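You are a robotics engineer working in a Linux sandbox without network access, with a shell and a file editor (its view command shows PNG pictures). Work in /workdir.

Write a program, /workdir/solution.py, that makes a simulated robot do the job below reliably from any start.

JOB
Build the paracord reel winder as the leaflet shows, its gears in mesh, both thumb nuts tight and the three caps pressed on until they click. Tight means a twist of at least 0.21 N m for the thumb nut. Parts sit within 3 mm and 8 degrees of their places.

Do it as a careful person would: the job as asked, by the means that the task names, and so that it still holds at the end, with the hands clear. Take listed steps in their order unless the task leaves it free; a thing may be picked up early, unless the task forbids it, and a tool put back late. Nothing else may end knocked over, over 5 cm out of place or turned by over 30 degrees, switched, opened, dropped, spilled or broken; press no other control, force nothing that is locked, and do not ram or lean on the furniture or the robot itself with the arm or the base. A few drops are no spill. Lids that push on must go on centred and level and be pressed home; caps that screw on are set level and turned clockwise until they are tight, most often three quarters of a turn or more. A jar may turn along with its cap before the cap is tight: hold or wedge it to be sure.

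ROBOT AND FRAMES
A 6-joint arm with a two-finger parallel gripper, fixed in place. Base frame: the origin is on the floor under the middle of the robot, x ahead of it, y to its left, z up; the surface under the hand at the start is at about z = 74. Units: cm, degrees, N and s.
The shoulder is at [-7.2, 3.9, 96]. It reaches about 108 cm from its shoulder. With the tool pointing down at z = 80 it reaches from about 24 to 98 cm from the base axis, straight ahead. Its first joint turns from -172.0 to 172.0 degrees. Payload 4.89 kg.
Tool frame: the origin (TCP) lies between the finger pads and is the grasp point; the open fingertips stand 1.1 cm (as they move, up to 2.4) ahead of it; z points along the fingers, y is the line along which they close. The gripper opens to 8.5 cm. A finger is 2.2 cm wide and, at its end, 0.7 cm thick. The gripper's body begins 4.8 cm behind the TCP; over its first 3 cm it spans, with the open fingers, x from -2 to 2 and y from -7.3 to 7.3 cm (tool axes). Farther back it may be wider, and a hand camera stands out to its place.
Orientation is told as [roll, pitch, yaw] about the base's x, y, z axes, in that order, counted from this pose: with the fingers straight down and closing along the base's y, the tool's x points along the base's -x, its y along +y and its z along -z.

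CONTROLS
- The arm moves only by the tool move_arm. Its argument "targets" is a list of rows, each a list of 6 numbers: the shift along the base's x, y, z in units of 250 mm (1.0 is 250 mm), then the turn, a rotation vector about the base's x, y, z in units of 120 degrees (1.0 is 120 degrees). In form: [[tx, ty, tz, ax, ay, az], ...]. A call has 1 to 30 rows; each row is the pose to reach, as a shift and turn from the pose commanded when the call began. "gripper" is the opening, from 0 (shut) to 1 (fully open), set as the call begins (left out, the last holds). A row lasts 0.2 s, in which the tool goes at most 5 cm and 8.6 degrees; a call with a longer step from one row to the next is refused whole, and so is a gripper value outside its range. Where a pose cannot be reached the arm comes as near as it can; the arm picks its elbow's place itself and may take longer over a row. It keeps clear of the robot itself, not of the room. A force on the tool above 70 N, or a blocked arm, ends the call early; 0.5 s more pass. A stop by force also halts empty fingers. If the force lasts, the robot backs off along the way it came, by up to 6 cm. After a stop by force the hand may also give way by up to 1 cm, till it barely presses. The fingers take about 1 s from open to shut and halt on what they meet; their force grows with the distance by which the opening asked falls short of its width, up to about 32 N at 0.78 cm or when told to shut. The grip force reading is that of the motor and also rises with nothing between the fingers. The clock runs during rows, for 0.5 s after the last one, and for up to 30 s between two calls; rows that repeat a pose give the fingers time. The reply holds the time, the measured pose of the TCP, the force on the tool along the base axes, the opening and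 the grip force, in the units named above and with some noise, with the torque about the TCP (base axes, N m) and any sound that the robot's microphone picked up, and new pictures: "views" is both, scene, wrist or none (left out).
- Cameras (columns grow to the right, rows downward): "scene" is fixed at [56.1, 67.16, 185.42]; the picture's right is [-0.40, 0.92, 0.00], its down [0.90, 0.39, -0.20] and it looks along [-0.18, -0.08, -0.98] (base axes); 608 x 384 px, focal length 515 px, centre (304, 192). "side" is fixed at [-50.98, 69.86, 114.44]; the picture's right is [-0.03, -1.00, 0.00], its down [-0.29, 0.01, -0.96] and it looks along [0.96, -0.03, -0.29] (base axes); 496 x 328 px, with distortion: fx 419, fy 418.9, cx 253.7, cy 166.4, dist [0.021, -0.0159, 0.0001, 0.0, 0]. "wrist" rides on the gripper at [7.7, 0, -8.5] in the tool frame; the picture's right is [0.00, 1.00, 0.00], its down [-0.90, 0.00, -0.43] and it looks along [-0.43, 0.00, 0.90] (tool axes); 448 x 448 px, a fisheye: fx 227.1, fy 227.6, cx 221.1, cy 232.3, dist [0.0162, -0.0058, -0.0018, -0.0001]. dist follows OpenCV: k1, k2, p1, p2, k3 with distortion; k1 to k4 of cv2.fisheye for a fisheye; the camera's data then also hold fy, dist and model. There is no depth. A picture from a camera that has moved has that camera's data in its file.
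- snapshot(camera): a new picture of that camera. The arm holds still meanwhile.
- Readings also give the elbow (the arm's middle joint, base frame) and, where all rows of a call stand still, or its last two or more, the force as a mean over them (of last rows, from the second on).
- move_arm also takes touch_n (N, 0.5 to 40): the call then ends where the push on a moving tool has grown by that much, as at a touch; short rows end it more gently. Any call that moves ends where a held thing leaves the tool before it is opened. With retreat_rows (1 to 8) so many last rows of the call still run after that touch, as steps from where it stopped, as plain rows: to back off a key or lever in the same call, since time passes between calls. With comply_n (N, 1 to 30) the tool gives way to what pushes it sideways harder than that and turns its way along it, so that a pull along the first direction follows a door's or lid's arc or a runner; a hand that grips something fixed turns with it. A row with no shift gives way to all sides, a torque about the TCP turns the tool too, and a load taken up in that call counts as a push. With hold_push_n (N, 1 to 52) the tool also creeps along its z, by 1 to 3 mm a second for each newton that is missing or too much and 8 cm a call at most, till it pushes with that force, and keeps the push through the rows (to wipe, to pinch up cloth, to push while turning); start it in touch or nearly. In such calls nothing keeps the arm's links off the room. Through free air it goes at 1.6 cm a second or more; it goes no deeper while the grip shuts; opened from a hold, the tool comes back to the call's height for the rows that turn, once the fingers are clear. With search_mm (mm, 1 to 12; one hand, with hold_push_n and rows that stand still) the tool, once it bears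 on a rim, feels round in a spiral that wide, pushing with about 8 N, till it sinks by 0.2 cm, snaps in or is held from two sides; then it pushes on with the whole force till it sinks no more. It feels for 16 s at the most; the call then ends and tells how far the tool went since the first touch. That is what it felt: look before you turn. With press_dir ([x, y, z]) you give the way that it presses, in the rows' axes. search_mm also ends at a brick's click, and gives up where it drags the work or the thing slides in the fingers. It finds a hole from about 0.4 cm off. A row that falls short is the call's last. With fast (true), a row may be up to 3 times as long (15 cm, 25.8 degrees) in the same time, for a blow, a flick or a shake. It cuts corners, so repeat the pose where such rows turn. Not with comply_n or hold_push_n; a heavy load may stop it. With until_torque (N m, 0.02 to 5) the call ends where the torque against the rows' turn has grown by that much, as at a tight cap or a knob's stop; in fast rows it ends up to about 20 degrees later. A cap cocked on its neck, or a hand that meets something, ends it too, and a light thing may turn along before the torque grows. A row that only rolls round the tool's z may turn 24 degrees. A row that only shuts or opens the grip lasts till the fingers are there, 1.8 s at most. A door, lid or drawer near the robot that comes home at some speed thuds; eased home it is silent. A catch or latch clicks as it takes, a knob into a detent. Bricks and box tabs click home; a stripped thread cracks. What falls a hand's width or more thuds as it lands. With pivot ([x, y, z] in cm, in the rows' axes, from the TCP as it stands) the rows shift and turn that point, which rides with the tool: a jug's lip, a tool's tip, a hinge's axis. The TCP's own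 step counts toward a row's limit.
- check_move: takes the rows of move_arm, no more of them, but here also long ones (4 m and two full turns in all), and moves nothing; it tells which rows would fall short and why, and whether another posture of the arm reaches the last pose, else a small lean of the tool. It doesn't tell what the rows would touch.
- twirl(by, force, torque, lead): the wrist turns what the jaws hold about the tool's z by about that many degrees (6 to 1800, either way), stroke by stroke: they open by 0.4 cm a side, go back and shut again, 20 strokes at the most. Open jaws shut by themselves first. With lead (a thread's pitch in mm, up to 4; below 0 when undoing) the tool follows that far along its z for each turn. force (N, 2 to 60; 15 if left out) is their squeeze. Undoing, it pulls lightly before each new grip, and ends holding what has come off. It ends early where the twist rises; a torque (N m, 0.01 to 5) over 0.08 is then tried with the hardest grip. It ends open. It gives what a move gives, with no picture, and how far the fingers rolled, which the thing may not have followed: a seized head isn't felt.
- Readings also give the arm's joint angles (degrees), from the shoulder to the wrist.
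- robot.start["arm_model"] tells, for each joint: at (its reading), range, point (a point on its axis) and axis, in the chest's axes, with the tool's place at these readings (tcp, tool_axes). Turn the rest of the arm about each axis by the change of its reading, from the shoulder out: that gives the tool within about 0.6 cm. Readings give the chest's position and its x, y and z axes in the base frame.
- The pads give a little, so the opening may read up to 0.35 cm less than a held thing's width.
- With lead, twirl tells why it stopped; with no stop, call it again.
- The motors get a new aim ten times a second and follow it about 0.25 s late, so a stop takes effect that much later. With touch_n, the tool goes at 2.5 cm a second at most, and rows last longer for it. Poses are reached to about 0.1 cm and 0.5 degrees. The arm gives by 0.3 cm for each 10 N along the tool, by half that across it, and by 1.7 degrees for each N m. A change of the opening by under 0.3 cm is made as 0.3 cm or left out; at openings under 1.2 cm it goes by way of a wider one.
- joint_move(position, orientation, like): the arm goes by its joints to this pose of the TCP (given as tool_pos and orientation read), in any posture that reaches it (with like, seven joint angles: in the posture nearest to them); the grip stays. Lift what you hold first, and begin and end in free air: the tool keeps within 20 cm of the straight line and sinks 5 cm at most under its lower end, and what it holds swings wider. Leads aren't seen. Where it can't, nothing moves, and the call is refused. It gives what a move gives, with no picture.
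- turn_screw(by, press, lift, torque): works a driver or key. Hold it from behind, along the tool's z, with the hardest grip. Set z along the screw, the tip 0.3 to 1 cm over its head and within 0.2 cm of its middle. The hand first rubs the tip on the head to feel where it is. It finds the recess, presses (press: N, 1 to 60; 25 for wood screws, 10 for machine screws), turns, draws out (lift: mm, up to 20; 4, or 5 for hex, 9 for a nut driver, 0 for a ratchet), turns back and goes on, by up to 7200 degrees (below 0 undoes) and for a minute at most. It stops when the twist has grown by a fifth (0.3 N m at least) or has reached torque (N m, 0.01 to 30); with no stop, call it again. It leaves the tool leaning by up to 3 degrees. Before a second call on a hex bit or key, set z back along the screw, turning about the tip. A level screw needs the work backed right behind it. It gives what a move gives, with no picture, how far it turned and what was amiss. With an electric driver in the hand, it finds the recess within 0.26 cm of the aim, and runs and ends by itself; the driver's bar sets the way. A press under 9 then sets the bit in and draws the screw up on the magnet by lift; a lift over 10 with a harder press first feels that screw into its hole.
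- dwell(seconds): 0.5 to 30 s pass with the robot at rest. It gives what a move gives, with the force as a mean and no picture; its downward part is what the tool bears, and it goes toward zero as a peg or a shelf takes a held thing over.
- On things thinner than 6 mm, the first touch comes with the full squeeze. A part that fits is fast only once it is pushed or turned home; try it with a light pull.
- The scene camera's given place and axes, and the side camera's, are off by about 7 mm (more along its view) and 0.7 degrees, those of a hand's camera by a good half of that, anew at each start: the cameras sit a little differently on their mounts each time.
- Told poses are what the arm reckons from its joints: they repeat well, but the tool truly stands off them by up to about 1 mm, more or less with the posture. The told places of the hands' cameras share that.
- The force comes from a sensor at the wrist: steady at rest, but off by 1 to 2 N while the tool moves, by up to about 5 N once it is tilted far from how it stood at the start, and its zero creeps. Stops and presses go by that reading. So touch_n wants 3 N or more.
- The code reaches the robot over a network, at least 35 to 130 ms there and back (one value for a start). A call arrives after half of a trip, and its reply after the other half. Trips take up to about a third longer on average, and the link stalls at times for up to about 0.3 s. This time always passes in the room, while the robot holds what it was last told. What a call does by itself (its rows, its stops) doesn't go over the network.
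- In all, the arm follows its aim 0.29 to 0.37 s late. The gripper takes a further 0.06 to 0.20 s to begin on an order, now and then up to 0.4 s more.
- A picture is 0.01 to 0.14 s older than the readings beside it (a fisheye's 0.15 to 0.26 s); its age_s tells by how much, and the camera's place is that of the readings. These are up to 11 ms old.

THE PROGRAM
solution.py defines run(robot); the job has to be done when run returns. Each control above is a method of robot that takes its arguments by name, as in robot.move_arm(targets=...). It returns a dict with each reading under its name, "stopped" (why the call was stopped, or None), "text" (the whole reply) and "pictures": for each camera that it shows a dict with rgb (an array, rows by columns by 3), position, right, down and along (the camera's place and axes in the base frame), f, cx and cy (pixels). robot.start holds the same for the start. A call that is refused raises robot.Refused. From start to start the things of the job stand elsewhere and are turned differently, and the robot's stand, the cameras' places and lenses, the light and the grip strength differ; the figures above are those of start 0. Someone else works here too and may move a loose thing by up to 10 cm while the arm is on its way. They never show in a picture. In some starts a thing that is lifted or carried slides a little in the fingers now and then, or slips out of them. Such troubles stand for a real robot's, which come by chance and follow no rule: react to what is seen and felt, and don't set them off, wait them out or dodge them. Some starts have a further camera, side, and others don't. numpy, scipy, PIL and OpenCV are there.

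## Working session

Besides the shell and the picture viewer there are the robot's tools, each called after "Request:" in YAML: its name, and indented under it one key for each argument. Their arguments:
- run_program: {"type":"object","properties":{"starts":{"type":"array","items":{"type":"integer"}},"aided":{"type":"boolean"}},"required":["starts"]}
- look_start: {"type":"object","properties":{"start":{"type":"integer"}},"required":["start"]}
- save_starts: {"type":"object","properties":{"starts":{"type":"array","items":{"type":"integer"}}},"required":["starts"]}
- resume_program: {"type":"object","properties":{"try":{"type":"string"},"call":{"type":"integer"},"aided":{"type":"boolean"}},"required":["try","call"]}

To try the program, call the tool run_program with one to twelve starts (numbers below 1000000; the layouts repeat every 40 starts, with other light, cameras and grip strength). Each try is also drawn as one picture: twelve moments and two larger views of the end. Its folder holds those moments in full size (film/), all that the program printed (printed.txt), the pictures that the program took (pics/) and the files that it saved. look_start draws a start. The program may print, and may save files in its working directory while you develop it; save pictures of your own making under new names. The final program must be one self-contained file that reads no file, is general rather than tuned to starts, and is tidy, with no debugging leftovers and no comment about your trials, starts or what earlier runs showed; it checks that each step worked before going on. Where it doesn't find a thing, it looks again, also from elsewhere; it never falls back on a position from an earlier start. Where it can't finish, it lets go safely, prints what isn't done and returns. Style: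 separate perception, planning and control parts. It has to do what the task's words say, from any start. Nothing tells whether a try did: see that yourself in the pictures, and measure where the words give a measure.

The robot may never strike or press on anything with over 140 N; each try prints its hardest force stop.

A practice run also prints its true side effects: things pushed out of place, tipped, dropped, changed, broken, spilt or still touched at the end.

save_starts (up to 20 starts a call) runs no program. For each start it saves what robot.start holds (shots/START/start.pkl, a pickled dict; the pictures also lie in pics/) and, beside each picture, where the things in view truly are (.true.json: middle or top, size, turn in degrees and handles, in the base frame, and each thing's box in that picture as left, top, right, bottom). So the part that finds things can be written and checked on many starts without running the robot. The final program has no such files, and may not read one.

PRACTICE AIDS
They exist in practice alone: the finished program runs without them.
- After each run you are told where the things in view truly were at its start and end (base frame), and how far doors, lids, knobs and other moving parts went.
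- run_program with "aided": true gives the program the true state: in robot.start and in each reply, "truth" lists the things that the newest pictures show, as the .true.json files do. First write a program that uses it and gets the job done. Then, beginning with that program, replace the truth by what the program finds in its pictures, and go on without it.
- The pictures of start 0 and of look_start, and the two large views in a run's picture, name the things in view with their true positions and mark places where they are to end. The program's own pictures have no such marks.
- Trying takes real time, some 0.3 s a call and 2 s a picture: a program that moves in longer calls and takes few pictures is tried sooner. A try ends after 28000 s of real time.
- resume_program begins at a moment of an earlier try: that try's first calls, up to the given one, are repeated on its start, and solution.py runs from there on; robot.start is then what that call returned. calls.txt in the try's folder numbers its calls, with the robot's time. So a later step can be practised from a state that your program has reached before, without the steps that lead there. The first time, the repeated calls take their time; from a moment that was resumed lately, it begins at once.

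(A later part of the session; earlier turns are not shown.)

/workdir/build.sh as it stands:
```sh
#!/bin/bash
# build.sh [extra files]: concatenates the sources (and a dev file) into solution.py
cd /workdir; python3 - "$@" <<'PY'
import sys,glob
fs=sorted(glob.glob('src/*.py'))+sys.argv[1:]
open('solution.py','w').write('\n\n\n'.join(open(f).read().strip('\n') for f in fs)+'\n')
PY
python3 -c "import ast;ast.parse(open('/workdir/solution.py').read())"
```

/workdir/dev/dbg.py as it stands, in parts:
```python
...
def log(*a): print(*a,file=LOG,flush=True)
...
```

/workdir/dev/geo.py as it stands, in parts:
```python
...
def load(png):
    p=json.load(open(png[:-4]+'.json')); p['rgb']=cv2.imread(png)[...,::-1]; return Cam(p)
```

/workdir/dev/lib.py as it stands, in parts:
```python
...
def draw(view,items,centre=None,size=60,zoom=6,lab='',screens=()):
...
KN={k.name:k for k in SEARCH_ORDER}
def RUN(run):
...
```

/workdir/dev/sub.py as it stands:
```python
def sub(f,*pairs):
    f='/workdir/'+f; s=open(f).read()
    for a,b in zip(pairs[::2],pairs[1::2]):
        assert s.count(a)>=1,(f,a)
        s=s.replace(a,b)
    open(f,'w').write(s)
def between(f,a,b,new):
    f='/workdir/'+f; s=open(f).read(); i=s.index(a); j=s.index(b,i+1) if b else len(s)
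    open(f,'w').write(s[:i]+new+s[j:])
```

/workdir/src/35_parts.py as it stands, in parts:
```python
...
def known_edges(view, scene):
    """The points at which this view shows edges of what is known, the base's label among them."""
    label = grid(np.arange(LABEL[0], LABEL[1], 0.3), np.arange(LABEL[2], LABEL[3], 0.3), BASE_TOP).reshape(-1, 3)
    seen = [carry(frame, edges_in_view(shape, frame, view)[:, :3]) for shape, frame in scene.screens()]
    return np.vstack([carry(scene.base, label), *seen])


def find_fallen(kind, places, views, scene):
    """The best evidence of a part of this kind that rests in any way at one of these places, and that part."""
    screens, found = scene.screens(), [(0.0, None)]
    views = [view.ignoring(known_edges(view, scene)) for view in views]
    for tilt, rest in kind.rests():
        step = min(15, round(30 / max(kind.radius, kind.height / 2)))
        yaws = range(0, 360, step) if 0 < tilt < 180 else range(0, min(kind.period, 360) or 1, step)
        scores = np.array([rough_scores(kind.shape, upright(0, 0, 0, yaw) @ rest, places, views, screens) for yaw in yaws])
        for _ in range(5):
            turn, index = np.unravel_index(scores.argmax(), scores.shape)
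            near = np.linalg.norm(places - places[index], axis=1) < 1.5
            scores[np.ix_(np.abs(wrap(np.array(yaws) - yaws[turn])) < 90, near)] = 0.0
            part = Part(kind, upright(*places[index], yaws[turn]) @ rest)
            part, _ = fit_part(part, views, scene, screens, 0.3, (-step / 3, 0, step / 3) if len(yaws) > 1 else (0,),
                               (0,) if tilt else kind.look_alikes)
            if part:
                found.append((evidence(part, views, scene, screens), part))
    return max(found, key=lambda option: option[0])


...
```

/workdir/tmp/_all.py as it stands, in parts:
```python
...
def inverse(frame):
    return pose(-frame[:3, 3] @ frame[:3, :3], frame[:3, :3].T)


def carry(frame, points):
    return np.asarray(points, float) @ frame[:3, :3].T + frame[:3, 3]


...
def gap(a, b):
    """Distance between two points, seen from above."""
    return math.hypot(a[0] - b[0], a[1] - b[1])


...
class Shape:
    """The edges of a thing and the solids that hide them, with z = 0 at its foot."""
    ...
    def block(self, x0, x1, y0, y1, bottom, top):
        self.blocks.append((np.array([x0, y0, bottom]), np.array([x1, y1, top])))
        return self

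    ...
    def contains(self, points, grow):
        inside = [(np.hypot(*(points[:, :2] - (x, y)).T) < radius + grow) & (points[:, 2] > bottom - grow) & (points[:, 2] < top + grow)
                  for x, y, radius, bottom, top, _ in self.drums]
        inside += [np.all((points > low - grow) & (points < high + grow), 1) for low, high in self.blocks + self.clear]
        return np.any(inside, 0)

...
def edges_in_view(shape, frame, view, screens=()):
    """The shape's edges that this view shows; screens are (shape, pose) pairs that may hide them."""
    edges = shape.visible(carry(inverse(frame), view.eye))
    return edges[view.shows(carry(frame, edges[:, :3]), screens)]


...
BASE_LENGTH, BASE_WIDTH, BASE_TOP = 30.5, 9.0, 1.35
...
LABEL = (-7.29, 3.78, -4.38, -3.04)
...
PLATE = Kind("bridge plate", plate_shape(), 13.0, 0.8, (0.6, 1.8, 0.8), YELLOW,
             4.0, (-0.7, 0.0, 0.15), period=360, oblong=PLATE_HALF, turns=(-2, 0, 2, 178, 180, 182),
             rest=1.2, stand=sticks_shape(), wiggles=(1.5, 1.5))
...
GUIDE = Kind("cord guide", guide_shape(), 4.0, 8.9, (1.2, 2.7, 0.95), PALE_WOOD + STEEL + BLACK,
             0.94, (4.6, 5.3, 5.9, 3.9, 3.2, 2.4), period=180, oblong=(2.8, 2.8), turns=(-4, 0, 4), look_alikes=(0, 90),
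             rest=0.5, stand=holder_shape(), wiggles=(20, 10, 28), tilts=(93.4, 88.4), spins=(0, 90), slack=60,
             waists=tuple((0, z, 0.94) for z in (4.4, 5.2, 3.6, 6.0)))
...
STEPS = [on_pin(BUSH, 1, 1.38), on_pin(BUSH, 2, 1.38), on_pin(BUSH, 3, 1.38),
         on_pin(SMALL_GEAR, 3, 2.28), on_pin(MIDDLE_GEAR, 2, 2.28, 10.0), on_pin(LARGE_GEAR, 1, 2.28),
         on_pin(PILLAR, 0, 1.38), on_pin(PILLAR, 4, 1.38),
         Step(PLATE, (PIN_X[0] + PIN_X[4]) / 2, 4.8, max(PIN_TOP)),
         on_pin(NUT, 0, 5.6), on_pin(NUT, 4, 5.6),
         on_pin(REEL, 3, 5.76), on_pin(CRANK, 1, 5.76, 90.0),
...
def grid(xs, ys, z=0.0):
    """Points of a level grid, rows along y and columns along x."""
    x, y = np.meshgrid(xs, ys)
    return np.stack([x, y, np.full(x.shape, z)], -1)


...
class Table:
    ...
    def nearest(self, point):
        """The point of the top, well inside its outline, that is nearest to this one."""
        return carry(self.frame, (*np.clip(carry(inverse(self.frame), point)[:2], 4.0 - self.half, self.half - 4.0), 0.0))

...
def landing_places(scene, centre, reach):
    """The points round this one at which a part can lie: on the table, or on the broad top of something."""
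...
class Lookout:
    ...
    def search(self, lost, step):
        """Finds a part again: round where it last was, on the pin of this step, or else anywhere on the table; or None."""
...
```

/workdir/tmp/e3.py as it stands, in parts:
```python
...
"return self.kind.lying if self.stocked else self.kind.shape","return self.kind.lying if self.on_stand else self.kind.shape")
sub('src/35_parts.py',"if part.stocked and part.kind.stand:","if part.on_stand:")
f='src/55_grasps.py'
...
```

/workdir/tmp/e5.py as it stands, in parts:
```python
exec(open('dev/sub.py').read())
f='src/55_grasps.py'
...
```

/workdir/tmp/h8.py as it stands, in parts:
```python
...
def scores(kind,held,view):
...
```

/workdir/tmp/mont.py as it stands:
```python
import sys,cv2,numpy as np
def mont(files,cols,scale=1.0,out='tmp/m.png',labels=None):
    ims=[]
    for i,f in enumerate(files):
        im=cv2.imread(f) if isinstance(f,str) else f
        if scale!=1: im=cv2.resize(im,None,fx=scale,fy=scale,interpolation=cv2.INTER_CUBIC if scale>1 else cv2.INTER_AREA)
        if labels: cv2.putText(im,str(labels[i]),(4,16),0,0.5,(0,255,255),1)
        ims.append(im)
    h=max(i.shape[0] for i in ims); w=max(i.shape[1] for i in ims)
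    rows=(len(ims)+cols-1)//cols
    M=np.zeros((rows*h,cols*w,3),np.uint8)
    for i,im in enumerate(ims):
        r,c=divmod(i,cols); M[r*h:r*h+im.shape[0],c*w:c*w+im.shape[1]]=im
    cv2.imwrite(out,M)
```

View /workdir/tmp/v1.png

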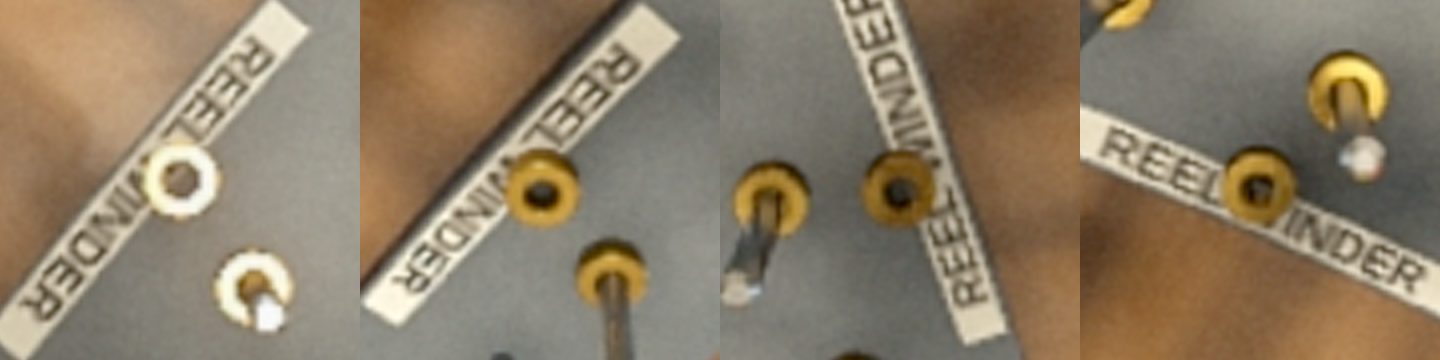

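```bash
cd /workdir && python3 - <<'EOF'
exec(open('dev/sub.py').read())
sub('src/35_parts.py',
'''    """The points at which this view shows edges of what is known, the base's label among them."""
    label = grid(np.arange(LABEL[0], LABEL[1], 0.3), np.arange(LABEL[2], LABEL[3], 0.3), BASE_TOP).reshape(-1, 3)
    seen = [carry(frame, edges_in_view(shape, frame, view)[:, :3]) for shape, frame in scene.screens()]
    return np.vstack([carry(scene.base, label), *seen])
''','''    """The points at which this view shows edges of what is known."""
    return np.vstack([carry(frame, edges_in_view(shape, frame, view)[:, :3]) for shape, frame in scene.screens()])
''',
'''    """The best evidence of a part of this kind that rests in any way at one of these places, and that part."""
    screens, found = scene.screens(), [(0.0, None)]
''','''    """The best evidence of a part of this kind that rests in any way at one of these places, and that part.

    The lettering of the base's label is full of edges, so only the first guesses may lie there.
    """
    screens, found = scene.screens(), [(0.0, None)]
    on_label = Shape().block(*LABEL, 0.0, BASE_TOP).contains(carry(inverse(scene.base), places), 1.0)
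''',
'''        for _ in range(5):
            turn, index = np.unravel_index(scores.argmax(), scores.shape)
''','''        for rank in range(5):
            turn, index = np.unravel_index((scores * (~on_label | (rank < 2))).argmax(), scores.shape)
''')
EOF
cat > tmp/l2.py <<'EOF'
exec(open('/workdir/dev/lib.py').read())
import re
runs=sorted(glob.glob('/workdir/runs/039_*'))+sorted(glob.glob('/workdir/runs/033_*'))
for d in runs[int(sys.argv[1])::2]:
    run=os.path.basename(d); R=RUN(run); last=0; first=None
    for l in open(d+'/log.txt'):
        m=re.match(r'   find_fallen  -> \(([-\d.]+),[a-z ]+\[([^\]]*)\]',l)
        if m and first is None: first=(float(m[1]),np.array(m[2].split(),float))
        m=re.match(r'   search \(([a-z ]+)\[([^\]]*)\].*-> [a-z ]+\[([^\]]*)\]',l)
        if m and first is not None:
            k=KN[m[1]]; lost=np.array(m[2].split(),float); true=np.array(m[3].split(),float)
            r,v,sc=[x for x in R if x[0]['n']>last and x[0]['caller']=='look_at'][0]
            lab=carry(sc.base,(-2,-3.7,1.3))
            if gap(lab,lost)<16 and gap(lost,carry(sc.base,([s for s in STEPS if s not in sc.built][0].x,0,0)))>4 and k is not PLATE:
                s,p=find_fallen(k,landing_places(sc,sc.table.nearest(lost),15.0),[v],sc)
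                print(run,k.name,'old %.1f %s'%(first[0],gap(first[1],true)<2.5),'new %.1f %s'%(s,p is not None and gap(p.position,true)<2.5),flush=True)
        if l.startswith('   search'): first=None
        m=re.search(r'#(\d+)',l)
        if m and not l.startswith('   recognise'): last=int(m[1])
EOF
export OMP_NUM_THREADS=1; (timeout 570 python3 tmp/l2.py 0 > tmp/l2a.txt 2>&1 &  timeout 570 python3 tmp/l2.py 1 > tmp/l2b.txt 2>&1; wait); cat tmp/l2a.txt tmp/l2b.txt
```

```text
039_start104 bush old 11.9 True new 11.9 True
039_start104 bush old 17.7 True new 17.7 True
039_start104 pillar old 22.3 True new 22.3 True
039_start3 bush old 20.1 True new 20.1 True
039_start3 large gear old 1.0 False new 1.0 False
039_start44 bush old 22.4 True new 22.3 True
039_start52 bush old 10.7 True new 10.7 True
039_start52 bush old 19.3 True new 19.3 True
039_start52 large gear old 1.6 False new 1.7 False
039_start70 bush old 17.4 True new 17.4 True
039_start11 bush old 17.8 True new 17.8 True
039_start11 small gear old 14.1 True new 14.1 True
039_start11 pillar old 17.3 False new 12.2 True
039_start43 bush old 20.6 True new 20.7 True
039_start43 small gear old 8.6 True new 7.0 True
039_start43 middle gear old 71.1 True new 71.1 True
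039_start46 bush old 21.5 True new 21.5 True
039_start46 large gear old 91.8 True new 0.0 False
039_start46 pillar old 12.9 True new 12.8 True
039_start64 pillar old 21.5 False new 21.5 False
```

```bash
cd /workdir && grep -n -B9 "search (large" runs/039_start46/log.txt | cut -c1-170; python3 - <<'EOF'
import pickle
R=pickle.load(open('/workdir/runs/039_start46/rec.pkl','rb'))
print([(r['n'],r['caller']) for r in R if 215<r['n']<265])
EOF
```

```text
146-   heard thud #229
147-  ! hover drop #230
148-   get_free  -> None t615 #233 F-0.3 w3.08  
149-   find_fallen  -> (0.00,None)  (24s)
150-   recognise  -> (0.00,None) t618 #235 F0.0 w8.48  (24s)
151-   find_fallen  -> (91.82,large gear[36.15 67.77 75.41]/41.3)  (38s)
152-   find_fallen  -> (167.44,large gear[36.17 67.77 75.41]/41.3)  
153-   find_propped  -> (106.15,large gear[36.16 67.77 75.38]/41.3)  (30s)
154-   recognise  -> (167.44,large gear[36.17 67.77 75.41]/41.3) t661 #246 F0.0 w8.48  (95s)
155:   search (large gear[36.13 67.8  86.86]/37.4,large gear@-7.4) -> large gear[36.17 67.77 75.41]/41.3 t661 #246 F0.0 w8.48  (125s)
[(221, 'install'), (223, 'aim_at'), (226, 'take'), (235, 'look_at'), (237, 'look_at'), (239, 'look_at'), (241, 'look_at'), (244, 'look_at'), (246, 'look_at'), (248, 'aim_at'), (251, 'take'), (253, 'hover'), (259, 'install'), (261, 'aim_at'), (264, 'take')]
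```

```bash
cd /workdir && ./build.sh dev/dbg.py && cp -r src bak/src_040
```

```text
(no output)
```

Request:
run_program:
  starts: [124,125,126,127,128,129,130,131,132,133,134,135]

```text
start 124: the program ran to its end; ended at 1017 s after 405 calls; force stops 0; side effects: none; picture: runs/040_start124/film.png
truly, at the start (base frame, cm): winder base middle [39.8, 64.1, 79.4], turned -41.0 degrees; shaft bush middle [10.1, 63.7, 74.4], turned 5.0 degrees; large gear middle [15.1, 80.4, 76.3], turned 41.0 degrees; shaft bush middle [14.6, 67.2, 74.4], turned -128.0 degrees; middle gear middle [4.3, 75.7, 75.2], turned -174.0 degrees; shaft bush middle [-6.4, 79.8, 74.4], turned -124.0 degrees; small gear middle [23.8, 87.5, 76.3], turned 95.0 degrees; pillar middle [28.2, 62.9, 75.7], turned -101.0 degrees; pillar middle [20.0, 71.7, 75.7], turned -147.0 degrees; bridge plate middle [26.6, 52.9, 75.6], turned -38.0 degrees; crank middle [45.9, 34.9, 76.0], turned -51.0 degrees; winder reel middle [53.7, 42.6, 76.0], turned 63.0 degrees; cord guide middle [58.4, 50.4, 78.9], turned -36.0 degrees; shaft cap middle [53.0, 30.5, 74.7], turned 146.0 degrees; shaft cap middle [68.8, 40.6, 74.7], turned 71.0 degrees; shaft cap middle [42.0, 31.0, 74.7], turned 162.0 degrees
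truly, at the end (base frame, cm): winder base middle [39.8, 64.0, 79.4], turned -41.0 degrees; shaft bush middle [38.6, 65.1, 75.8], turned 5.0 degrees; large gear middle [34.2, 68.8, 78.6], turned 50.0 degrees; shaft bush middle [42.1, 62.1, 75.8], turned -119.0 degrees; middle gear middle [38.7, 65.1, 77.5], turned -171.0 degrees; shaft bush middle [34.3, 68.9, 75.8], turned -124.0 degrees; small gear middle [42.0, 62.1, 78.6], turned 137.0 degrees; pillar middle [30.0, 72.5, 77.1], turned -102.0 degrees; pillar middle [46.9, 57.9, 77.1], turned -148.0 degrees; bridge plate middle [38.5, 65.2, 79.2], turned -41.0 degrees; crank middle [33.2, 67.5, 81.8], turned 51.0 degrees; winder reel middle [42.0, 62.1, 81.8], turned 49.0 degrees; cord guide middle [50.0, 55.2, 78.8], turned -41.0 degrees; shaft cap middle [38.6, 65.1, 80.7], turned 149.0 degrees; shaft cap middle [42.1, 62.1, 84.7], turned 70.0 degrees; shaft cap middle [34.2, 68.9, 82.1], turned 161.0 degrees
grip 27.7 done 17 sim 1017 real 768 calls 405

start 125: the program ran to its end; ended at 1101 s after 418 calls; force stops 0; side effects: none; picture: runs/040_start125/film.png
truly, at the start (base frame, cm): winder base middle [50.4, 66.9, 79.4], turned -54.0 degrees; shaft bush middle [39.7, 95.0, 74.4], turned -119.0 degrees; large gear middle [20.0, 72.2, 76.3], turned 58.0 degrees; shaft bush middle [26.0, 62.1, 74.4], turned 37.0 degrees; middle gear middle [11.7, 82.1, 75.2], turned 114.0 degrees; shaft bush middle [29.1, 71.1, 74.4], turned 68.0 degrees; small gear middle [34.2, 64.5, 76.3], turned -147.0 degrees; pillar middle [20.4, 96.4, 75.7], turned 46.0 degrees; pillar middle [43.2, 60.3, 75.7], turned 165.0 degrees; bridge plate middle [37.9, 49.2, 75.6], turned -46.0 degrees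; crank middle [30.4, 82.8, 76.0], turned -175.0 degrees; winder reel middle [55.3, 44.2, 76.0], turned 146.0 degrees; cord guide middle [78.6, 44.1, 78.9], turned -26.0 degrees; shaft cap middle [61.9, 30.8, 74.7], turned -91.0 degrees; shaft cap middle [76.8, 59.4, 74.7], turned -124.0 degrees; shaft cap middle [88.4, 59.4, 74.7], turned 113.0 degrees
truly, at the end (base frame, cm): winder base middle [50.4, 66.9, 79.4], turned -54.0 degrees; shaft bush middle [52.2, 64.4, 75.8], turned -113.0 degrees; large gear middle [46.1, 72.8, 78.6], turned 36.0 degrees; shaft bush middle [46.1, 72.8, 75.8], turned 32.0 degrees; middle gear middle [49.5, 68.1, 77.5], turned 116.0 degrees; shaft bush middle [49.5, 68.1, 75.8], turned 65.0 degrees; small gear middle [52.1, 64.4, 78.6], turned -144.0 degrees; pillar middle [56.0, 59.3, 77.1], turned 42.0 degrees; pillar middle [42.8, 77.3, 77.1], turned 161.0 degrees; bridge plate middle [49.4, 68.3, 79.2], turned -54.0 degrees; crank middle [44.8, 71.9, 81.8], turned 36.0 degrees; winder reel middle [52.1, 64.4, 81.8], turned 124.0 degrees; cord guide middle [58.4, 56.0, 78.8], turned 127.0 degrees; shaft cap middle [46.1, 72.8, 82.1], turned -67.0 degrees; shaft cap middle [52.2, 64.5, 84.7], turned -98.0 degrees; shaft cap middle [49.5, 68.1, 80.7], turned 48.0 degrees
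grip 21.8 done 17 sim 1101 real 816 calls 418 rub_round; rub_round; press_cap

start 126: the program ran to its end; ended at 1046 s after 408 calls; force stops 0; side effects: none; picture: runs/040_start126/film.png
truly, at the start (base frame, cm): winder base middle [44.0, 63.5, 79.4], turned 126.0 degrees; shaft bush middle [31.4, 62.3, 74.4], turned 166.0 degrees; large gear middle [22.4, 79.3, 76.3], turned 39.0 degrees; shaft bush middle [34.4, 91.9, 74.4], turned 89.0 degrees; middle gear middle [18.2, 92.6, 75.2], turned -121.0 degrees; shaft bush middle [15.8, 61.2, 74.4], turned 151.0 degrees; small gear middle [10.6, 76.1, 76.3], turned 168.0 degrees; pillar middle [24.0, 70.2, 75.7], turned -130.0 degrees; pillar middle [15.0, 82.1, 75.7], turned 72.0 degrees; bridge plate middle [31.9, 50.4, 75.6], turned -48.0 degrees; crank middle [64.2, 46.9, 76.0], turned 84.0 degrees; winder reel middle [54.9, 43.0, 76.0], turned 58.0 degrees; cord guide middle [75.6, 51.3, 78.9], turned -40.0 degrees; shaft cap middle [50.9, 36.4, 74.7], turned -94.0 degrees; shaft cap middle [44.7, 37.7, 74.7], turned 6.0 degrees; shaft cap middle [59.8, 35.9, 74.7], turned -109.0 degrees
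truly, at the end (base frame, cm): winder base middle [44.0, 63.5, 79.4], turned 126.0 degrees; shaft bush middle [48.3, 57.6, 75.8], turned 163.0 degrees; large gear middle [48.3, 57.6, 78.6], turned 37.0 degrees; shaft bush middle [42.2, 65.9, 75.8], turned 95.0 degrees; middle gear middle [44.9, 62.2, 77.5], turned -124.0 degrees; shaft bush middle [44.9, 62.3, 75.8], turned 148.0 degrees; small gear middle [42.2, 65.9, 78.6], turned 127.0 degrees; pillar middle [38.4, 71.2, 77.1], turned -134.0 degrees; pillar middle [51.7, 53.1, 77.1], turned 69.0 degrees; bridge plate middle [45.0, 62.1, 79.2], turned 126.0 degrees; crank middle [49.7, 58.5, 81.8], turned -143.0 degrees; winder reel middle [42.2, 65.9, 81.8], turned 37.0 degrees; cord guide middle [36.0, 74.4, 78.8], turned -53.0 degrees; shaft cap middle [48.3, 57.6, 82.1], turned -97.0 degrees; shaft cap middle [42.2, 65.9, 84.7], turned 2.0 degrees; shaft cap middle [44.9, 62.3, 80.7], turned -112.0 degrees
grip 22.7 done 17 sim 1046 real 780 calls 408 rub_round; rub_round

start 127: the program ran to its end; ended at 1078 s after 407 calls; force stops 0; side effects: none; picture: runs/040_start127/film.png
truly, at the start (base frame, cm): winder base middle [49.6, 68.0, 79.4], turned -51.0 degrees; shaft bush middle [32.6, 79.0, 74.4], turned 125.0 degrees; large gear middle [18.8, 97.2, 76.3], turned -4.0 degrees; shaft bush middle [32.0, 72.5, 74.4], turned 83.0 degrees; middle gear middle [23.0, 85.7, 75.2], turned -58.0 degrees; shaft bush middle [39.1, 92.5, 74.4], turned 170.0 degrees; small gear middle [9.5, 83.2, 76.3], turned 15.0 degrees; pillar middle [16.2, 80.9, 75.7], turned 17.0 degrees; pillar middle [25.2, 76.1, 75.7], turned -11.0 degrees; bridge plate middle [38.9, 53.1, 75.6], turned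 -35.0 degrees; crank middle [57.7, 47.1, 76.0], turned -157.0 degrees; winder reel middle [64.5, 40.4, 76.0], turned 124.0 degrees; cord guide middle [74.2, 45.2, 78.9], turned -46.0 degrees; shaft cap middle [84.1, 43.2, 74.7], turned -158.0 degrees; shaft cap middle [67.5, 56.5, 74.7], turned 59.0 degrees; shaft cap middle [68.9, 35.5, 74.7], turned 125.0 degrees
truly, at the end (base frame, cm): winder base middle [49.6, 68.0, 79.4], turned -51.0 degrees; shaft bush middle [45.0, 73.7, 75.8], turned 123.0 degrees; large gear middle [45.0, 73.7, 78.6], turned -55.0 degrees; shaft bush middle [48.6, 69.2, 75.8], turned 83.0 degrees; middle gear middle [48.6, 69.2, 77.5], turned -40.0 degrees; shaft bush middle [51.5, 65.7, 75.8], turned 168.0 degrees; small gear middle [51.5, 65.7, 78.6], turned 15.0 degrees; pillar middle [55.6, 60.7, 77.1], turned 16.0 degrees; pillar middle [41.4, 78.0, 77.1], turned -12.0 degrees; bridge plate middle [48.5, 69.4, 79.2], turned -51.0 degrees; crank middle [43.7, 72.7, 81.8], turned 35.0 degrees; winder reel middle [51.5, 65.7, 81.8], turned 108.0 degrees; cord guide middle [58.1, 57.5, 78.8], turned -51.0 degrees; shaft cap middle [51.5, 65.7, 84.7], turned -149.0 degrees; shaft cap middle [45.0, 73.7, 82.1], turned 58.0 degrees; shaft cap middle [48.6, 69.2, 80.7], turned 123.0 degrees
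grip 37.5 done 17 sim 1078 real 799 calls 407

start 128: the program ran to its end; ended at 1011 s after 405 calls; force stops 0; side effects: none; picture: runs/040_start128/film.png
truly, at the start (base frame, cm): winder base middle [78.0, 11.8, 79.4], turned -85.0 degrees; shaft bush middle [79.9, 36.7, 74.4], turned 147.0 degrees; large gear middle [61.5, 52.9, 76.3], turned -124.0 degrees; shaft bush middle [61.2, 38.9, 74.4], turned -15.0 degrees; middle gear middle [96.1, 44.1, 75.2], turned 153.0 degrees; shaft bush middle [59.3, 42.9, 74.4], turned 171.0 degrees; small gear middle [68.8, 38.4, 76.3], turned 62.0 degrees; pillar middle [70.3, 56.0, 75.7], turned -119.0 degrees; pillar middle [85.1, 52.4, 75.7], turned 42.0 degrees; bridge plate middle [57.7, 12.8, 75.6], turned -89.0 degrees; crank middle [65.9, 22.7, 76.0], turned -66.0 degrees; winder reel middle [80.1, -11.4, 76.0], turned 125.0 degrees; cord guide middle [77.5, -21.2, 78.9], turned -104.0 degrees; shaft cap middle [69.5, -15.6, 74.7], turned 52.0 degrees; shaft cap middle [58.7, -28.6, 74.7], turned -118.0 degrees; shaft cap middle [67.6, 3.9, 74.7], turned 127.0 degrees
truly, at the end (base frame, cm): winder base middle [78.0, 11.8, 79.4], turned -85.0 degrees; shaft bush middle [77.9, 13.4, 75.8], turned 152.0 degrees; large gear middle [77.4, 19.1, 78.6], turned -85.0 degrees; shaft bush middle [77.3, 19.1, 75.8], turned -10.0 degrees; middle gear middle [77.9, 13.4, 77.5], turned 104.0 degrees; shaft bush middle [78.2, 8.8, 75.8], turned 171.0 degrees; small gear middle [78.3, 8.8, 78.6], turned 95.0 degrees; pillar middle [76.9, 24.8, 77.1], turned -114.0 degrees; pillar middle [78.8, 2.4, 77.1], turned 37.0 degrees; bridge plate middle [77.9, 13.6, 79.2], turned -85.0 degrees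; crank middle [75.7, 19.0, 81.8], turned 5.0 degrees; winder reel middle [78.2, 8.8, 81.8], turned 95.0 degrees; cord guide middle [79.1, -1.6, 78.8], turned -85.0 degrees; shaft cap middle [77.4, 19.1, 82.1], turned 57.0 degrees; shaft cap middle [78.3, 8.8, 84.7], turned -114.0 degrees; shaft cap middle [77.9, 13.4, 80.7], turned 128.0 degrees
grip 37.8 done 17 sim 1010 real 758 calls 405

start 129: the program ran to its end; ended at 2159 s after 718 calls; force stops 0; side effects: none; picture: runs/040_start129/film.png
truly, at the start (base frame, cm): winder base middle [63.7, 58.1, 79.4], turned -40.0 degrees; shaft bush middle [38.0, 63.3, 74.4], turned -9.0 degrees; large gear middle [47.4, 77.2, 76.3], turned 54.0 degrees; shaft bush middle [28.4, 64.3, 74.4], turned 144.0 degrees; middle gear middle [33.8, 86.9, 75.2], turned 163.0 degrees; shaft bush middle [37.7, 69.8, 74.4], turned 103.0 degrees; small gear middle [27.3, 71.7, 76.3], turned -52.0 degrees; pillar middle [20.6, 73.4, 75.7], turned -86.0 degrees; pillar middle [42.8, 67.1, 75.7], turned -93.0 degrees; bridge plate middle [49.7, 52.5, 75.6], turned -42.0 degrees; crank middle [67.3, 40.1, 76.0], turned 140.0 degrees; winder reel middle [76.0, 35.6, 76.0], turned -17.0 degrees; cord guide middle [95.5, 50.9, 78.9], turned -46.0 degrees; shaft cap middle [58.8, 35.6, 74.7], turned -73.0 degrees; shaft cap middle [75.0, 24.6, 74.7], turned 176.0 degrees; shaft cap middle [79.0, 45.1, 74.7], turned 28.0 degrees
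truly, at the end (base frame, cm): winder base middle [63.7, 58.1, 79.4], turned -40.0 degrees; shaft bush middle [66.0, 56.2, 75.8], turned -4.0 degrees; large gear middle [58.1, 62.8, 78.6], turned 50.0 degrees; shaft bush middle [62.5, 59.1, 75.8], turned 144.0 degrees; middle gear middle [62.5, 59.1, 77.5], turned 170.0 degrees; shaft bush middle [58.1, 62.9, 75.8], turned 102.0 degrees; small gear middle [66.0, 56.1, 78.6], turned -40.0 degrees; pillar middle [53.9, 66.4, 77.1], turned -86.0 degrees; pillar middle [71.0, 52.0, 77.1], turned -94.0 degrees; bridge plate middle [62.5, 59.2, 79.2], turned -40.0 degrees; crank middle [57.1, 61.5, 81.8], turned 50.0 degrees; winder reel middle [66.1, 56.1, 81.8], turned -41.0 degrees; cord guide middle [69.4, 45.0, 75.4], turned 75.0 degrees; shaft cap middle [62.5, 59.1, 80.7], turned -74.0 degrees; shaft cap middle [66.0, 56.1, 84.7], turned 176.0 degrees; shaft cap middle [58.1, 62.8, 82.1], turned 27.0 degrees
Stopped because a cord guide is not to be found. Not fitted: cord guide.
grip 22.5 done 16 sim 2159 real 2369 calls 718 peck; peck; peck; peck; peck; peck; peck; peck; peck; peck; peck; peck; peck; peck; peck; peck; peck; peck; cord guide does not go into its place#494; arm was stopped: it fell short#500; NOTFOUND; NOTFOUND; a cord guide is not to be found#716

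start 130: the program ran to its end; ended at 1083 s after 425 calls; force stops 0; side effects: none; picture: runs/040_start130/film.png
truly, at the start (base frame, cm): winder base middle [48.0, 54.8, 79.4], turned -45.0 degrees; shaft bush middle [8.2, 67.7, 74.4], turned -92.0 degrees; large gear middle [32.8, 84.8, 76.3], turned 34.0 degrees; shaft bush middle [25.6, 50.2, 74.4], turned -163.0 degrees; middle gear middle [26.1, 62.2, 75.2], turned 160.0 degrees; shaft bush middle [41.6, 72.4, 74.4], turned -103.0 degrees; small gear middle [25.5, 74.4, 76.3], turned 80.0 degrees; pillar middle [29.1, 69.4, 75.7], turned -156.0 degrees; pillar middle [34.5, 56.6, 75.7], turned 125.0 degrees; bridge plate middle [39.3, 44.2, 75.6], turned -45.0 degrees; crank middle [67.0, 25.4, 76.0], turned 55.0 degrees; winder reel middle [77.2, 22.8, 76.0], turned -46.0 degrees; cord guide middle [81.9, 37.8, 78.9], turned -69.0 degrees; shaft cap middle [60.4, 28.9, 74.7], turned 40.0 degrees; shaft cap middle [65.1, 43.6, 74.7], turned -71.0 degrees; shaft cap middle [70.7, 16.1, 74.7], turned -169.0 degrees
truly, at the end (base frame, cm): winder base middle [48.0, 54.8, 79.4], turned -45.0 degrees; shaft bush middle [42.9, 60.1, 75.8], turned -94.0 degrees; large gear middle [42.8, 60.0, 78.6], turned 45.0 degrees; shaft bush middle [50.1, 52.7, 75.8], turned -172.0 degrees; middle gear middle [46.9, 56.0, 77.5], turned 164.0 degrees; shaft bush middle [46.9, 56.0, 75.8], turned -99.0 degrees; small gear middle [50.0, 52.7, 78.6], turned 46.0 degrees; pillar middle [38.9, 64.0, 77.1], turned -151.0 degrees; pillar middle [54.7, 48.1, 77.1], turned 130.0 degrees; bridge plate middle [46.7, 56.1, 79.2], turned -46.0 degrees; crank middle [41.6, 58.9, 81.8], turned 45.0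 degrees; winder reel middle [50.0, 52.7, 81.8], turned -44.0 degrees; cord guide middle [57.5, 45.2, 78.8], turned -45.0 degrees; shaft cap middle [46.9, 55.9, 80.7], turned 45.0 degrees; shaft cap middle [42.8, 60.0, 82.1], turned -66.0 degrees; shaft cap middle [50.1, 52.7, 84.7], turned -154.0 degrees
grip 25.4 done 17 sim 1083 real 803 calls 425 part has slipped#44; bush0

start 131: the program ran to its end; ended at 560 s after 192 calls; force stops 0; side effects: none; picture: runs/040_start131/film.png
truly, at the start (base frame, cm): winder base middle [46.8, 54.4, 79.4], turned -45.0 degrees; shaft bush middle [28.9, 58.5, 74.4], turned -50.0 degrees; large gear middle [35.7, 92.7, 76.3], turned -127.0 degrees; shaft bush middle [18.9, 57.7, 74.4], turned 81.0 degrees; middle gear middle [27.5, 87.4, 75.2], turned -87.0 degrees; shaft bush middle [10.1, 72.7, 74.4], turned 173.0 degrees; small gear middle [22.5, 62.7, 76.3], turned -164.0 degrees; pillar middle [12.8, 57.8, 75.7], turned -52.0 degrees; pillar middle [25.7, 74.6, 75.7], turned 149.0 degrees; bridge plate middle [32.8, 45.6, 75.6], turned -47.0 degrees; crank middle [50.9, 61.7, 76.0], turned -42.0 degrees; winder reel middle [57.7, 16.3, 76.0], turned -116.0 degrees; cord guide middle [60.2, 36.9, 78.9], turned -39.0 degrees; shaft cap middle [47.6, 42.4, 74.7], turned -38.0 degrees; shaft cap middle [51.6, 33.7, 74.7], turned -47.0 degrees; shaft cap middle [39.4, 49.5, 74.7], turned -91.0 degrees
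truly, at the end (base frame, cm): winder base middle [46.8, 54.4, 79.4], turned -45.0 degrees; shaft bush middle [48.9, 52.3, 75.8], turned -36.0 degrees; large gear middle [41.6, 59.7, 78.6], turned -135.0 degrees; shaft bush middle [41.6, 59.7, 75.8], turned 85.0 degrees; middle gear middle [45.7, 55.5, 77.5], turned -95.0 degrees; shaft bush middle [45.7, 55.6, 75.8], turned 177.0 degrees; small gear middle [48.8, 52.3, 78.6], turned -136.0 degrees; pillar middle [37.6, 63.6, 77.1], turned -48.0 degrees; pillar middle [53.4, 47.7, 77.1], turned 154.0 degrees; bridge plate middle [40.7, 49.9, 75.2], turned -43.0 degrees; crank middle [50.9, 61.7, 76.0], turned -42.0 degrees; winder reel middle [57.7, 16.3, 76.0], turned -116.0 degrees; cord guide middle [60.2, 36.9, 78.9], turned -39.0 degrees; shaft cap middle [46.5, 41.1, 74.7], turned -40.0 degrees; shaft cap middle [51.6, 33.7, 74.7], turned -47.0 degrees; shaft cap middle [38.6, 48.6, 74.7], turned -90.0 degrees
Stopped because the hand cannot get at the bridge plate. Not fitted: bridge plate, thumb nut, thumb nut, reel, crank, cap, cap, cap, cord guide.
grip 21.2 done 8 sim 560 real 454 calls 192 part has slipped#112; large0; part has slipped#176; bridge23; hand cannot get at bridge plate#190

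start 132: the program ran to its end; ended at 1032 s after 403 calls; force stops 0; side effects: none; picture: runs/040_start132/film.png
truly, at the start (base frame, cm): winder base middle [24.4, -51.9, 79.4], turned 32.0 degrees; shaft bush middle [63.0, -29.7, 74.4], turned -164.0 degrees; large gear middle [39.8, -26.7, 76.3], turned 47.0 degrees; shaft bush middle [52.1, -12.3, 74.4], turned -18.0 degrees; middle gear middle [47.0, -18.9, 75.2], turned 48.0 degrees; shaft bush middle [25.4, -22.7, 74.4], turned -112.0 degrees; small gear middle [38.7, -16.3, 76.3], turned 130.0 degrees; pillar middle [31.2, -20.2, 75.7], turned -5.0 degrees; pillar middle [48.5, -41.1, 75.7], turned 105.0 degrees; bridge plate middle [20.5, -37.0, 75.6], turned -129.0 degrees; crank middle [4.8, -46.1, 76.0], turned 151.0 degrees; winder reel middle [6.5, -68.8, 76.0], turned 1.0 degrees; cord guide middle [18.3, -83.6, 78.9], turned -161.0 degrees; shaft cap middle [-1.1, -61.6, 74.7], turned 101.0 degrees; shaft cap middle [0.0, -55.7, 74.7], turned -81.0 degrees; shaft cap middle [-5.6, -57.4, 74.7], turned -162.0 degrees
truly, at the end (base frame, cm): winder base middle [24.5, -51.9, 79.4], turned 33.0 degrees; shaft bush middle [23.1, -52.7, 75.8], turned -161.0 degrees; large gear middle [18.3, -55.8, 78.6], turned 33.0 degrees; shaft bush middle [18.3, -55.9, 75.8], turned -15.0 degrees; middle gear middle [23.2, -52.7, 77.5], turned 43.0 degrees; shaft bush middle [27.0, -50.3, 75.8], turned -117.0 degrees; small gear middle [27.0, -50.3, 78.6], turned 122.0 degrees; pillar middle [32.5, -46.8, 77.1], turned -3.0 degrees; pillar middle [13.6, -58.9, 77.1], turned 112.0 degrees; bridge plate middle [23.0, -52.9, 79.2], turned 33.0 degrees; crank middle [19.1, -57.2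, 81.8], turned 123.0 degrees; winder reel middle [27.0, -50.3, 81.8], turned 31.0 degrees; cord guide middle [35.8, -44.7, 78.8], turned -147.0 degrees; shaft cap middle [18.3, -55.8, 82.1], turned 73.0 degrees; shaft cap middle [23.1, -52.7, 80.7], turned -158.0 degrees; shaft cap middle [27.0, -50.3, 84.7], turned -139.0 degrees
grip 28.1 done 17 sim 1032 real 759 calls 403

start 133: the program ran to its end; ended at 997 s after 407 calls; force stops 0; side effects: none; picture: runs/040_start133/film.png
truly, at the start (base frame, cm): winder base middle [48.4, 48.9, 79.4], turned -49.0 degrees; shaft bush middle [12.2, 60.9, 74.4], turned -19.0 degrees; large gear middle [19.7, 64.6, 76.3], turned 64.0 degrees; shaft bush middle [9.0, 63.7, 74.4], turned 32.0 degrees; middle gear middle [28.0, 69.7, 75.2], turned 115.0 degrees; shaft bush middle [33.9, 48.1, 74.4], turned -74.0 degrees; small gear middle [11.2, 74.5, 76.3], turned 131.0 degrees; pillar middle [34.8, 63.5, 75.7], turned 148.0 degrees; pillar middle [26.1, 76.7, 75.7], turned 49.0 degrees; bridge plate middle [32.2, 37.7, 75.6], turned -57.0 degrees; crank middle [20.9, 53.6, 76.0], turned -155.0 degrees; winder reel middle [69.0, 16.5, 76.0], turned -127.0 degrees; cord guide middle [68.9, 28.7, 78.9], turned -64.0 degrees; shaft cap middle [52.0, 21.3, 74.7], turned 140.0 degrees; shaft cap middle [60.8, 31.8, 74.7], turned 60.0 degrees; shaft cap middle [55.7, 28.8, 74.7], turned 104.0 degrees
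truly, at the end (base frame, cm): winder base middle [48.4, 48.9, 79.4], turned -49.0 degrees; shaft bush middle [43.6, 54.5, 75.8], turned -19.0 degrees; large gear middle [43.6, 54.5, 78.6], turned 41.0 degrees; shaft bush middle [50.4, 46.6, 75.8], turned 29.0 degrees; middle gear middle [47.5, 50.1, 77.5], turned 121.0 degrees; shaft bush middle [47.4, 50.1, 75.8], turned -74.0 degrees; small gear middle [50.4, 46.7, 78.6], turned 130.0 degrees; pillar middle [40.0, 58.7, 77.1], turned 148.0 degrees; pillar middle [54.6, 41.8, 77.1], turned 50.0 degrees; bridge plate middle [47.3, 50.3, 79.2], turned -49.0 degrees; crank middle [42.4, 53.5, 81.8], turned 41.0 degrees; winder reel middle [50.4, 46.8, 81.8], turned -141.0 degrees; cord guide middle [57.3, 38.7, 78.8], turned -49.0 degrees; shaft cap middle [47.4, 50.1, 80.7], turned 141.0 degrees; shaft cap middle [43.6, 54.5, 82.1], turned 61.0 degrees; shaft cap middle [50.4, 46.7, 84.7], turned 105.0 degrees
grip 42.4 done 17 sim 997 real 726 calls 407 crank0

start 134: the program ran to its end; ended at 1111 s after 435 calls; force stops 0; side effects: none; picture: runs/040_start134/film.png
truly, at the start (base frame, cm): winder base middle [63.3, 25.3, 79.4], turned 134.0 degrees; shaft bush middle [29.6, 49.3, 74.4], turned 16.0 degrees; large gear middle [36.9, 33.8, 76.3], turned 93.0 degrees; shaft bush middle [60.5, 38.5, 74.4], turned -72.0 degrees; middle gear middle [55.6, 64.5, 75.2], turned -131.0 degrees; shaft bush middle [40.4, 40.5, 74.4], turned 47.0 degrees; small gear middle [43.1, 60.5, 76.3], turned -132.0 degrees; pillar middle [49.7, 24.8, 75.7], turned -76.0 degrees; pillar middle [47.9, 48.2, 75.7], turned 56.0 degrees; bridge plate middle [48.9, 11.1, 75.6], turned -40.0 degrees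; crank middle [79.7, -10.4, 76.0], turned -94.0 degrees; winder reel middle [78.7, 2.0, 76.0], turned -81.0 degrees; cord guide middle [91.2, -1.5, 78.9], turned -42.0 degrees; shaft cap middle [73.8, -13.6, 74.7], turned -163.0 degrees; shaft cap middle [87.8, 5.7, 74.7], turned 70.0 degrees; shaft cap middle [70.5, 5.0, 74.7], turned 110.0 degrees
truly, at the end (base frame, cm): winder base middle [63.2, 25.3, 79.4], turned 134.0 degrees; shaft bush middle [64.3, 24.2, 75.8], turned 28.0 degrees; large gear middle [68.4, 20.0, 78.6], turned 134.0 degrees; shaft bush middle [61.2, 27.4, 75.8], turned -67.0 degrees; middle gear middle [64.4, 24.1, 77.5], turned -136.0 degrees; shaft bush middle [68.4, 20.0, 75.8], turned 51.0 degrees; small gear middle [61.2, 27.4, 78.6], turned -137.0 degrees; pillar middle [72.2, 16.0, 77.1], turned -72.0 degrees; pillar middle [56.7, 32.0, 77.1], turned 60.0 degrees; bridge plate middle [64.4, 24.0, 79.2], turned 134.0 degrees; crank middle [69.5, 21.1, 81.8], turned -136.0 degrees; winder reel middle [61.2, 27.4, 81.8], turned -45.0 degrees; cord guide middle [53.9, 35.0, 78.8], turned -47.0 degrees; shaft cap middle [64.3, 24.1, 80.7], turned -159.0 degrees; shaft cap middle [68.3, 20.0, 82.1], turned 74.0 degrees; shaft cap middle [61.2, 27.4, 84.7], turned 114.0 degrees
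grip 33.9 done 17 sim 1111 real 807 calls 435 fingers did not close on bush#57; bush0; bush has slid in fingers#66; set_down; bush0

start 135: the program ran to its end; ended at 1060 s after 408 calls; force stops 0; side effects: none; picture: runs/040_start135/film.png
truly, at the start (base frame, cm): winder base middle [52.6, 51.3, 79.4], turned -54.0 degrees; shaft bush middle [18.2, 60.4, 74.4], turned 23.0 degrees; large gear middle [24.2, 71.3, 76.3], turned 64.0 degrees; shaft bush middle [43.1, 68.0, 74.4], turned -116.0 degrees; middle gear middle [10.6, 71.6, 75.2], turned -140.0 degrees; shaft bush middle [36.9, 51.9, 74.4], turned 72.0 degrees; small gear middle [30.3, 77.8, 76.3], turned 31.0 degrees; pillar middle [14.7, 55.7, 75.7], turned -123.0 degrees; pillar middle [21.5, 56.0, 75.7], turned 45.0 degrees; bridge plate middle [34.8, 40.2, 75.6], turned -34.0 degrees; crank middle [30.4, 58.3, 76.0], turned 47.0 degrees; winder reel middle [57.5, 27.3, 76.0], turned 67.0 degrees; cord guide middle [69.7, 25.5, 78.9], turned -32.0 degrees; shaft cap middle [86.3, 46.6, 74.7], turned -150.0 degrees; shaft cap middle [74.0, 19.2, 74.7], turned -43.0 degrees; shaft cap middle [51.0, 38.9, 74.7], turned 137.0 degrees
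truly, at the end (base frame, cm): winder base middle [52.6, 51.3, 79.4], turned -54.0 degrees; shaft bush middle [48.2, 57.2, 75.8], turned 19.0 degrees; large gear middle [48.3, 57.2, 78.6], turned 36.0 degrees; shaft bush middle [51.6, 52.5, 75.8], turned -120.0 degrees; middle gear middle [51.7, 52.6, 77.5], turned -144.0 degrees; shaft bush middle [54.4, 48.9, 75.8], turned 65.0 degrees; small gear middle [54.4, 48.9, 78.6], turned 36.0 degrees; pillar middle [58.2, 43.7, 77.1], turned -127.0 degrees; pillar middle [44.9, 61.7, 77.1], turned 41.0 degrees; bridge plate middle [51.6, 52.7, 79.2], turned -54.0 degrees; crank middle [46.9, 56.3, 81.8], turned 36.0 degrees; winder reel middle [54.4, 48.9, 81.8], turned 36.0 degrees; cord guide middle [60.6, 40.5, 78.8], turned -51.0 degrees; shaft cap middle [51.6, 52.6, 80.7], turned -164.0 degrees; shaft cap middle [54.3, 48.9, 84.7], turned -47.0 degrees; shaft cap middle [48.2, 57.2, 82.1], turned 134.0 degrees
grip 40.6 done 17 sim 1060 real 795 calls 408
```

```bash
cd /workdir; sed -n '/complete (cap@3.0)/,$p' runs/040_start129/log.txt | grep -v "peck  ->\|wiggle  ->" | cut -c1-150 | awk 'NR<14 || (NR>40 && NR<66)'
```

```text
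   complete (cap@3.0) -> None t987 #387 F0.1 w3.39  (22s)
   plan_move  -> (cord guide[95.53 50.89 74.5 ]/44.4,G[c6.6 lean40 yaw44 o2.9],R[c1.7 [73.97 49.4  74.47]/139.6],True)  
   aim_at  -> True t995 #389 F0.0 w2.96  
   fit_held  -> None  
   take  -> None t1003 #393 F-0.7 w1.01  foot[28.84 15.07  2.46] 
   fit_held  -> [2.88 0.01 5.07]/-0.1/t140  
   refit_base  -> [63.77 58.03 74.05]/-40.2  
   hover  -> [74.02 49.35 74.47]/139.8 t1014 #396 F0.0 w1.01  foot[13.46  0.04  2.81] 
   sink (1.39,5.00,0.08) -> False t1018 #398 F1.3 w1.01 S foot[13.45  0.05  1.34] 
   wiggle ([74.07 49.38 75.39],12) -> None t1020 #399 F4.9 w1.01  foot[13.5  -0.08  1.34] 
   sink (1.07,5.00,0.08) -> False t1021 #400 F1.3 w1.01 S foot[13.51 -0.11  1.34] 
   sink (1.38,5.00,0.08) -> False t1026 #403 F1.5 w1.01 S foot[13.44  0.13  1.36] 
   wiggle ([74.12 49.45 75.4 ],12) -> None t1028 #404 F4.3 w1.01  foot[13.48  0.09  1.35] 
   sink (1.09,5.00,0.08) -> False t1103 #450 F1.7 w1.01 S foot[13.79 -0.2   1.37] 
   sink (1.38,5.00,0.08) -> False t1108 #453 F1.3 w1.01 S foot[13.38  0.24  1.34] 
   wiggle ([74.14 49.56 75.39],12) -> None t1110 #454 F5.7 w1.01  foot[13.45  0.17  1.34] 
   sink (1.07,5.00,0.08) -> False t1112 #455 F1.3 w1.01 S foot[13.42  0.12  1.34] 
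   sink (1.36,5.00,0.08) -> False t1116 #458 F1.0 w1.01 S foot[13.27  0.22  1.35] 
   wiggle ([74.05 49.62 75.4 ],12) -> None t1118 #459 F5.2 w1.01  foot[13.31  0.1   1.35] 
   sink (1.08,5.00,0.08) -> False t1120 #460 F1.3 w1.01 S foot[13.31  0.09  1.35] 
   sink (1.44,5.00,0.08) -> False t1125 #463 F1.3 w1.01 S foot[13.57  0.3   1.34] 
   wiggle ([74.32 49.49 75.39],12) -> None t1126 #464 F4.0 w1.01  foot[13.62  0.19  1.34] 
   sink (1.07,5.00,0.08) -> False t1128 #465 F1.0 w1.01 S foot[13.61  0.17  1.34] 
   sink (1.37,5.00,0.08) -> False t1133 #468 F1.5 w1.01 S foot[13.12  0.25  1.33] 
   wiggle ([73.95 49.75 75.38],12) -> None t1134 #469 F5.0 w1.01  foot[13.15  0.21  1.34] 
   sink (1.07,5.00,0.08) -> False t1136 #470 F1.5 w1.01 S foot[13.14  0.18  1.34] 
   sink (1.34,5.00,0.08) -> False t1141 #473 F1.6 w1.01 S foot[13.65  0.28  1.36] 
   wiggle ([74.37 49.43 75.4 ],12) -> None t1143 #474 F4.1 w1.01  foot[13.79  0.2   1.34] 
   sink (1.07,5.00,0.08) -> False t1144 #475 F1.3 w1.01 S foot[13.78  0.18  1.34] 
   sink (1.39,5.00,0.08) -> False t1150 #478 F0.6 w1.01 S foot[12.97  0.09  1.32] 
   wiggle ([73.73 49.71 75.37],12) -> None t1151 #479 F6.8 w1.01  foot[12.96  0.    1.35] 
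   sink (1.08,5.00,0.08) -> False t1153 #480 F1.5 w1.01 S foot[12.95 -0.02  1.36] 
   sink (1.33,5.00,0.08) -> False t1158 #483 F1.4 w1.01 S foot[13.9   0.09  1.35] 
   wiggle ([74.44 49.11 75.4 ],12) -> None t1159 #484 F5.4 w1.01  foot[13.93 -0.01  1.35] 
   sink (1.08,5.00,0.08) -> False t1161 #485 F1.4 w1.01 S foot[13.92 -0.04  1.35] 
   sink (1.40,5.00,0.08) -> False t1166 #488 F1.5 w1.01 S foot[13.4   0.03  1.36] 
   wiggle ([74.03 49.39 75.4 ],12) -> None t1168 #489 F4.4 w1.01  foot[13.47 -0.06  1.36] 
   sink (1.09,5.00,0.08) -> False t1169 #490 F1.4 w1.01 S foot[13.47 -0.09  1.36] 
```

```bash
cd /workdir && tail -n 16 runs/040_start131/log.txt | cut -c1-170; cat > tmp/f1.py <<'EOF'
exec(open('/workdir/dev/lib.py').read())
ims=[]
R=RUN('040_start129')
for r,v,sc in R:
    if r['part']=='cord guide': ims.append(draw(v,[(GUIDE.shape,v.tool@r['held'])],carry(v.tool@r['held'],(0,0,3)),100,1.8,r['caller']))
c=np.array([69.4,45,75.4]); sc=R[-1][2]
vs=sorted([x[1] for x in R[-90:]],key=lambda v:np.linalg.norm(v.eye-c)+gap(v.eye,c))
ims+=[draw(v,[],c,100,1.8) for v in vs[:4-len(ims)]]
R=RUN('040_start131'); sc=R[-1][2]; p=[p for p in sc.loose if p.kind is PLATE][0]
ims+=[draw(x[1],[(PLATE.shape,p.frame)],p.middle,180,1.0) for x in R[-5:-1]]
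cv2.imwrite('/workdir/tmp/v1.png',np.vstack([np.hstack(ims[i:i+4]) for i in (0,4)]))
EOF
python3 tmp/f1.py
```

```text
   complete (pillar@9.4) -> None t472 #169 F-0.4 w2.80  (23s)
   plan_move  -> (bridge plate[32.84 45.62 75.29]/-47.1,G[c0.0 lean0 yaw133 o6.0],R[c0.0 [45.58 55.68 78.89]/-45.4],True)  
   aim_at  -> True t478 #171 F0.0 w6.00  
   fit_held  -> [-0.04  0.    1.54]/-179.9  
   take  -> None t487 #175 F-1.0 w4.00  foot[ -3.6  -16.12   3.2 ] 
   STOP stopped in row 10: the held thing left the tool; the commanded pose is now the measured one #176 [-0.02, -0.11, -0.03]
  ! hover the part has slipped #176
   get_free  -> None t495 #179 F0.2 w4.96  
   find_fallen  -> (97.37,bridge plate[40.6  50.05 74.09]/-43.2)  (22s)
   find_fallen  -> (292.67,bridge plate[40.75 49.91 74.09]/-43.2)  
   find_propped  -> (490.01,bridge plate[40.62 49.82 74.91]/-43.2/t23)  
   recognise  -> (490.01,bridge plate[40.62 49.82 74.91]/-43.2/t23) t542 #190 F0.0 w8.50  (56s)
   search (bridge plate[40.6  50.73 87.51]/-45.4,bridge plate@-1.8) -> bridge plate[40.62 49.82 74.91]/-43.2/t23 t542 #190 F0.0 w8.50  (59s)
   plan_move  -> None  
  ! complete the hand cannot get at the bridge plate #190
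   withdraw  -> None t560 #192 F0.0 w8.50  
```

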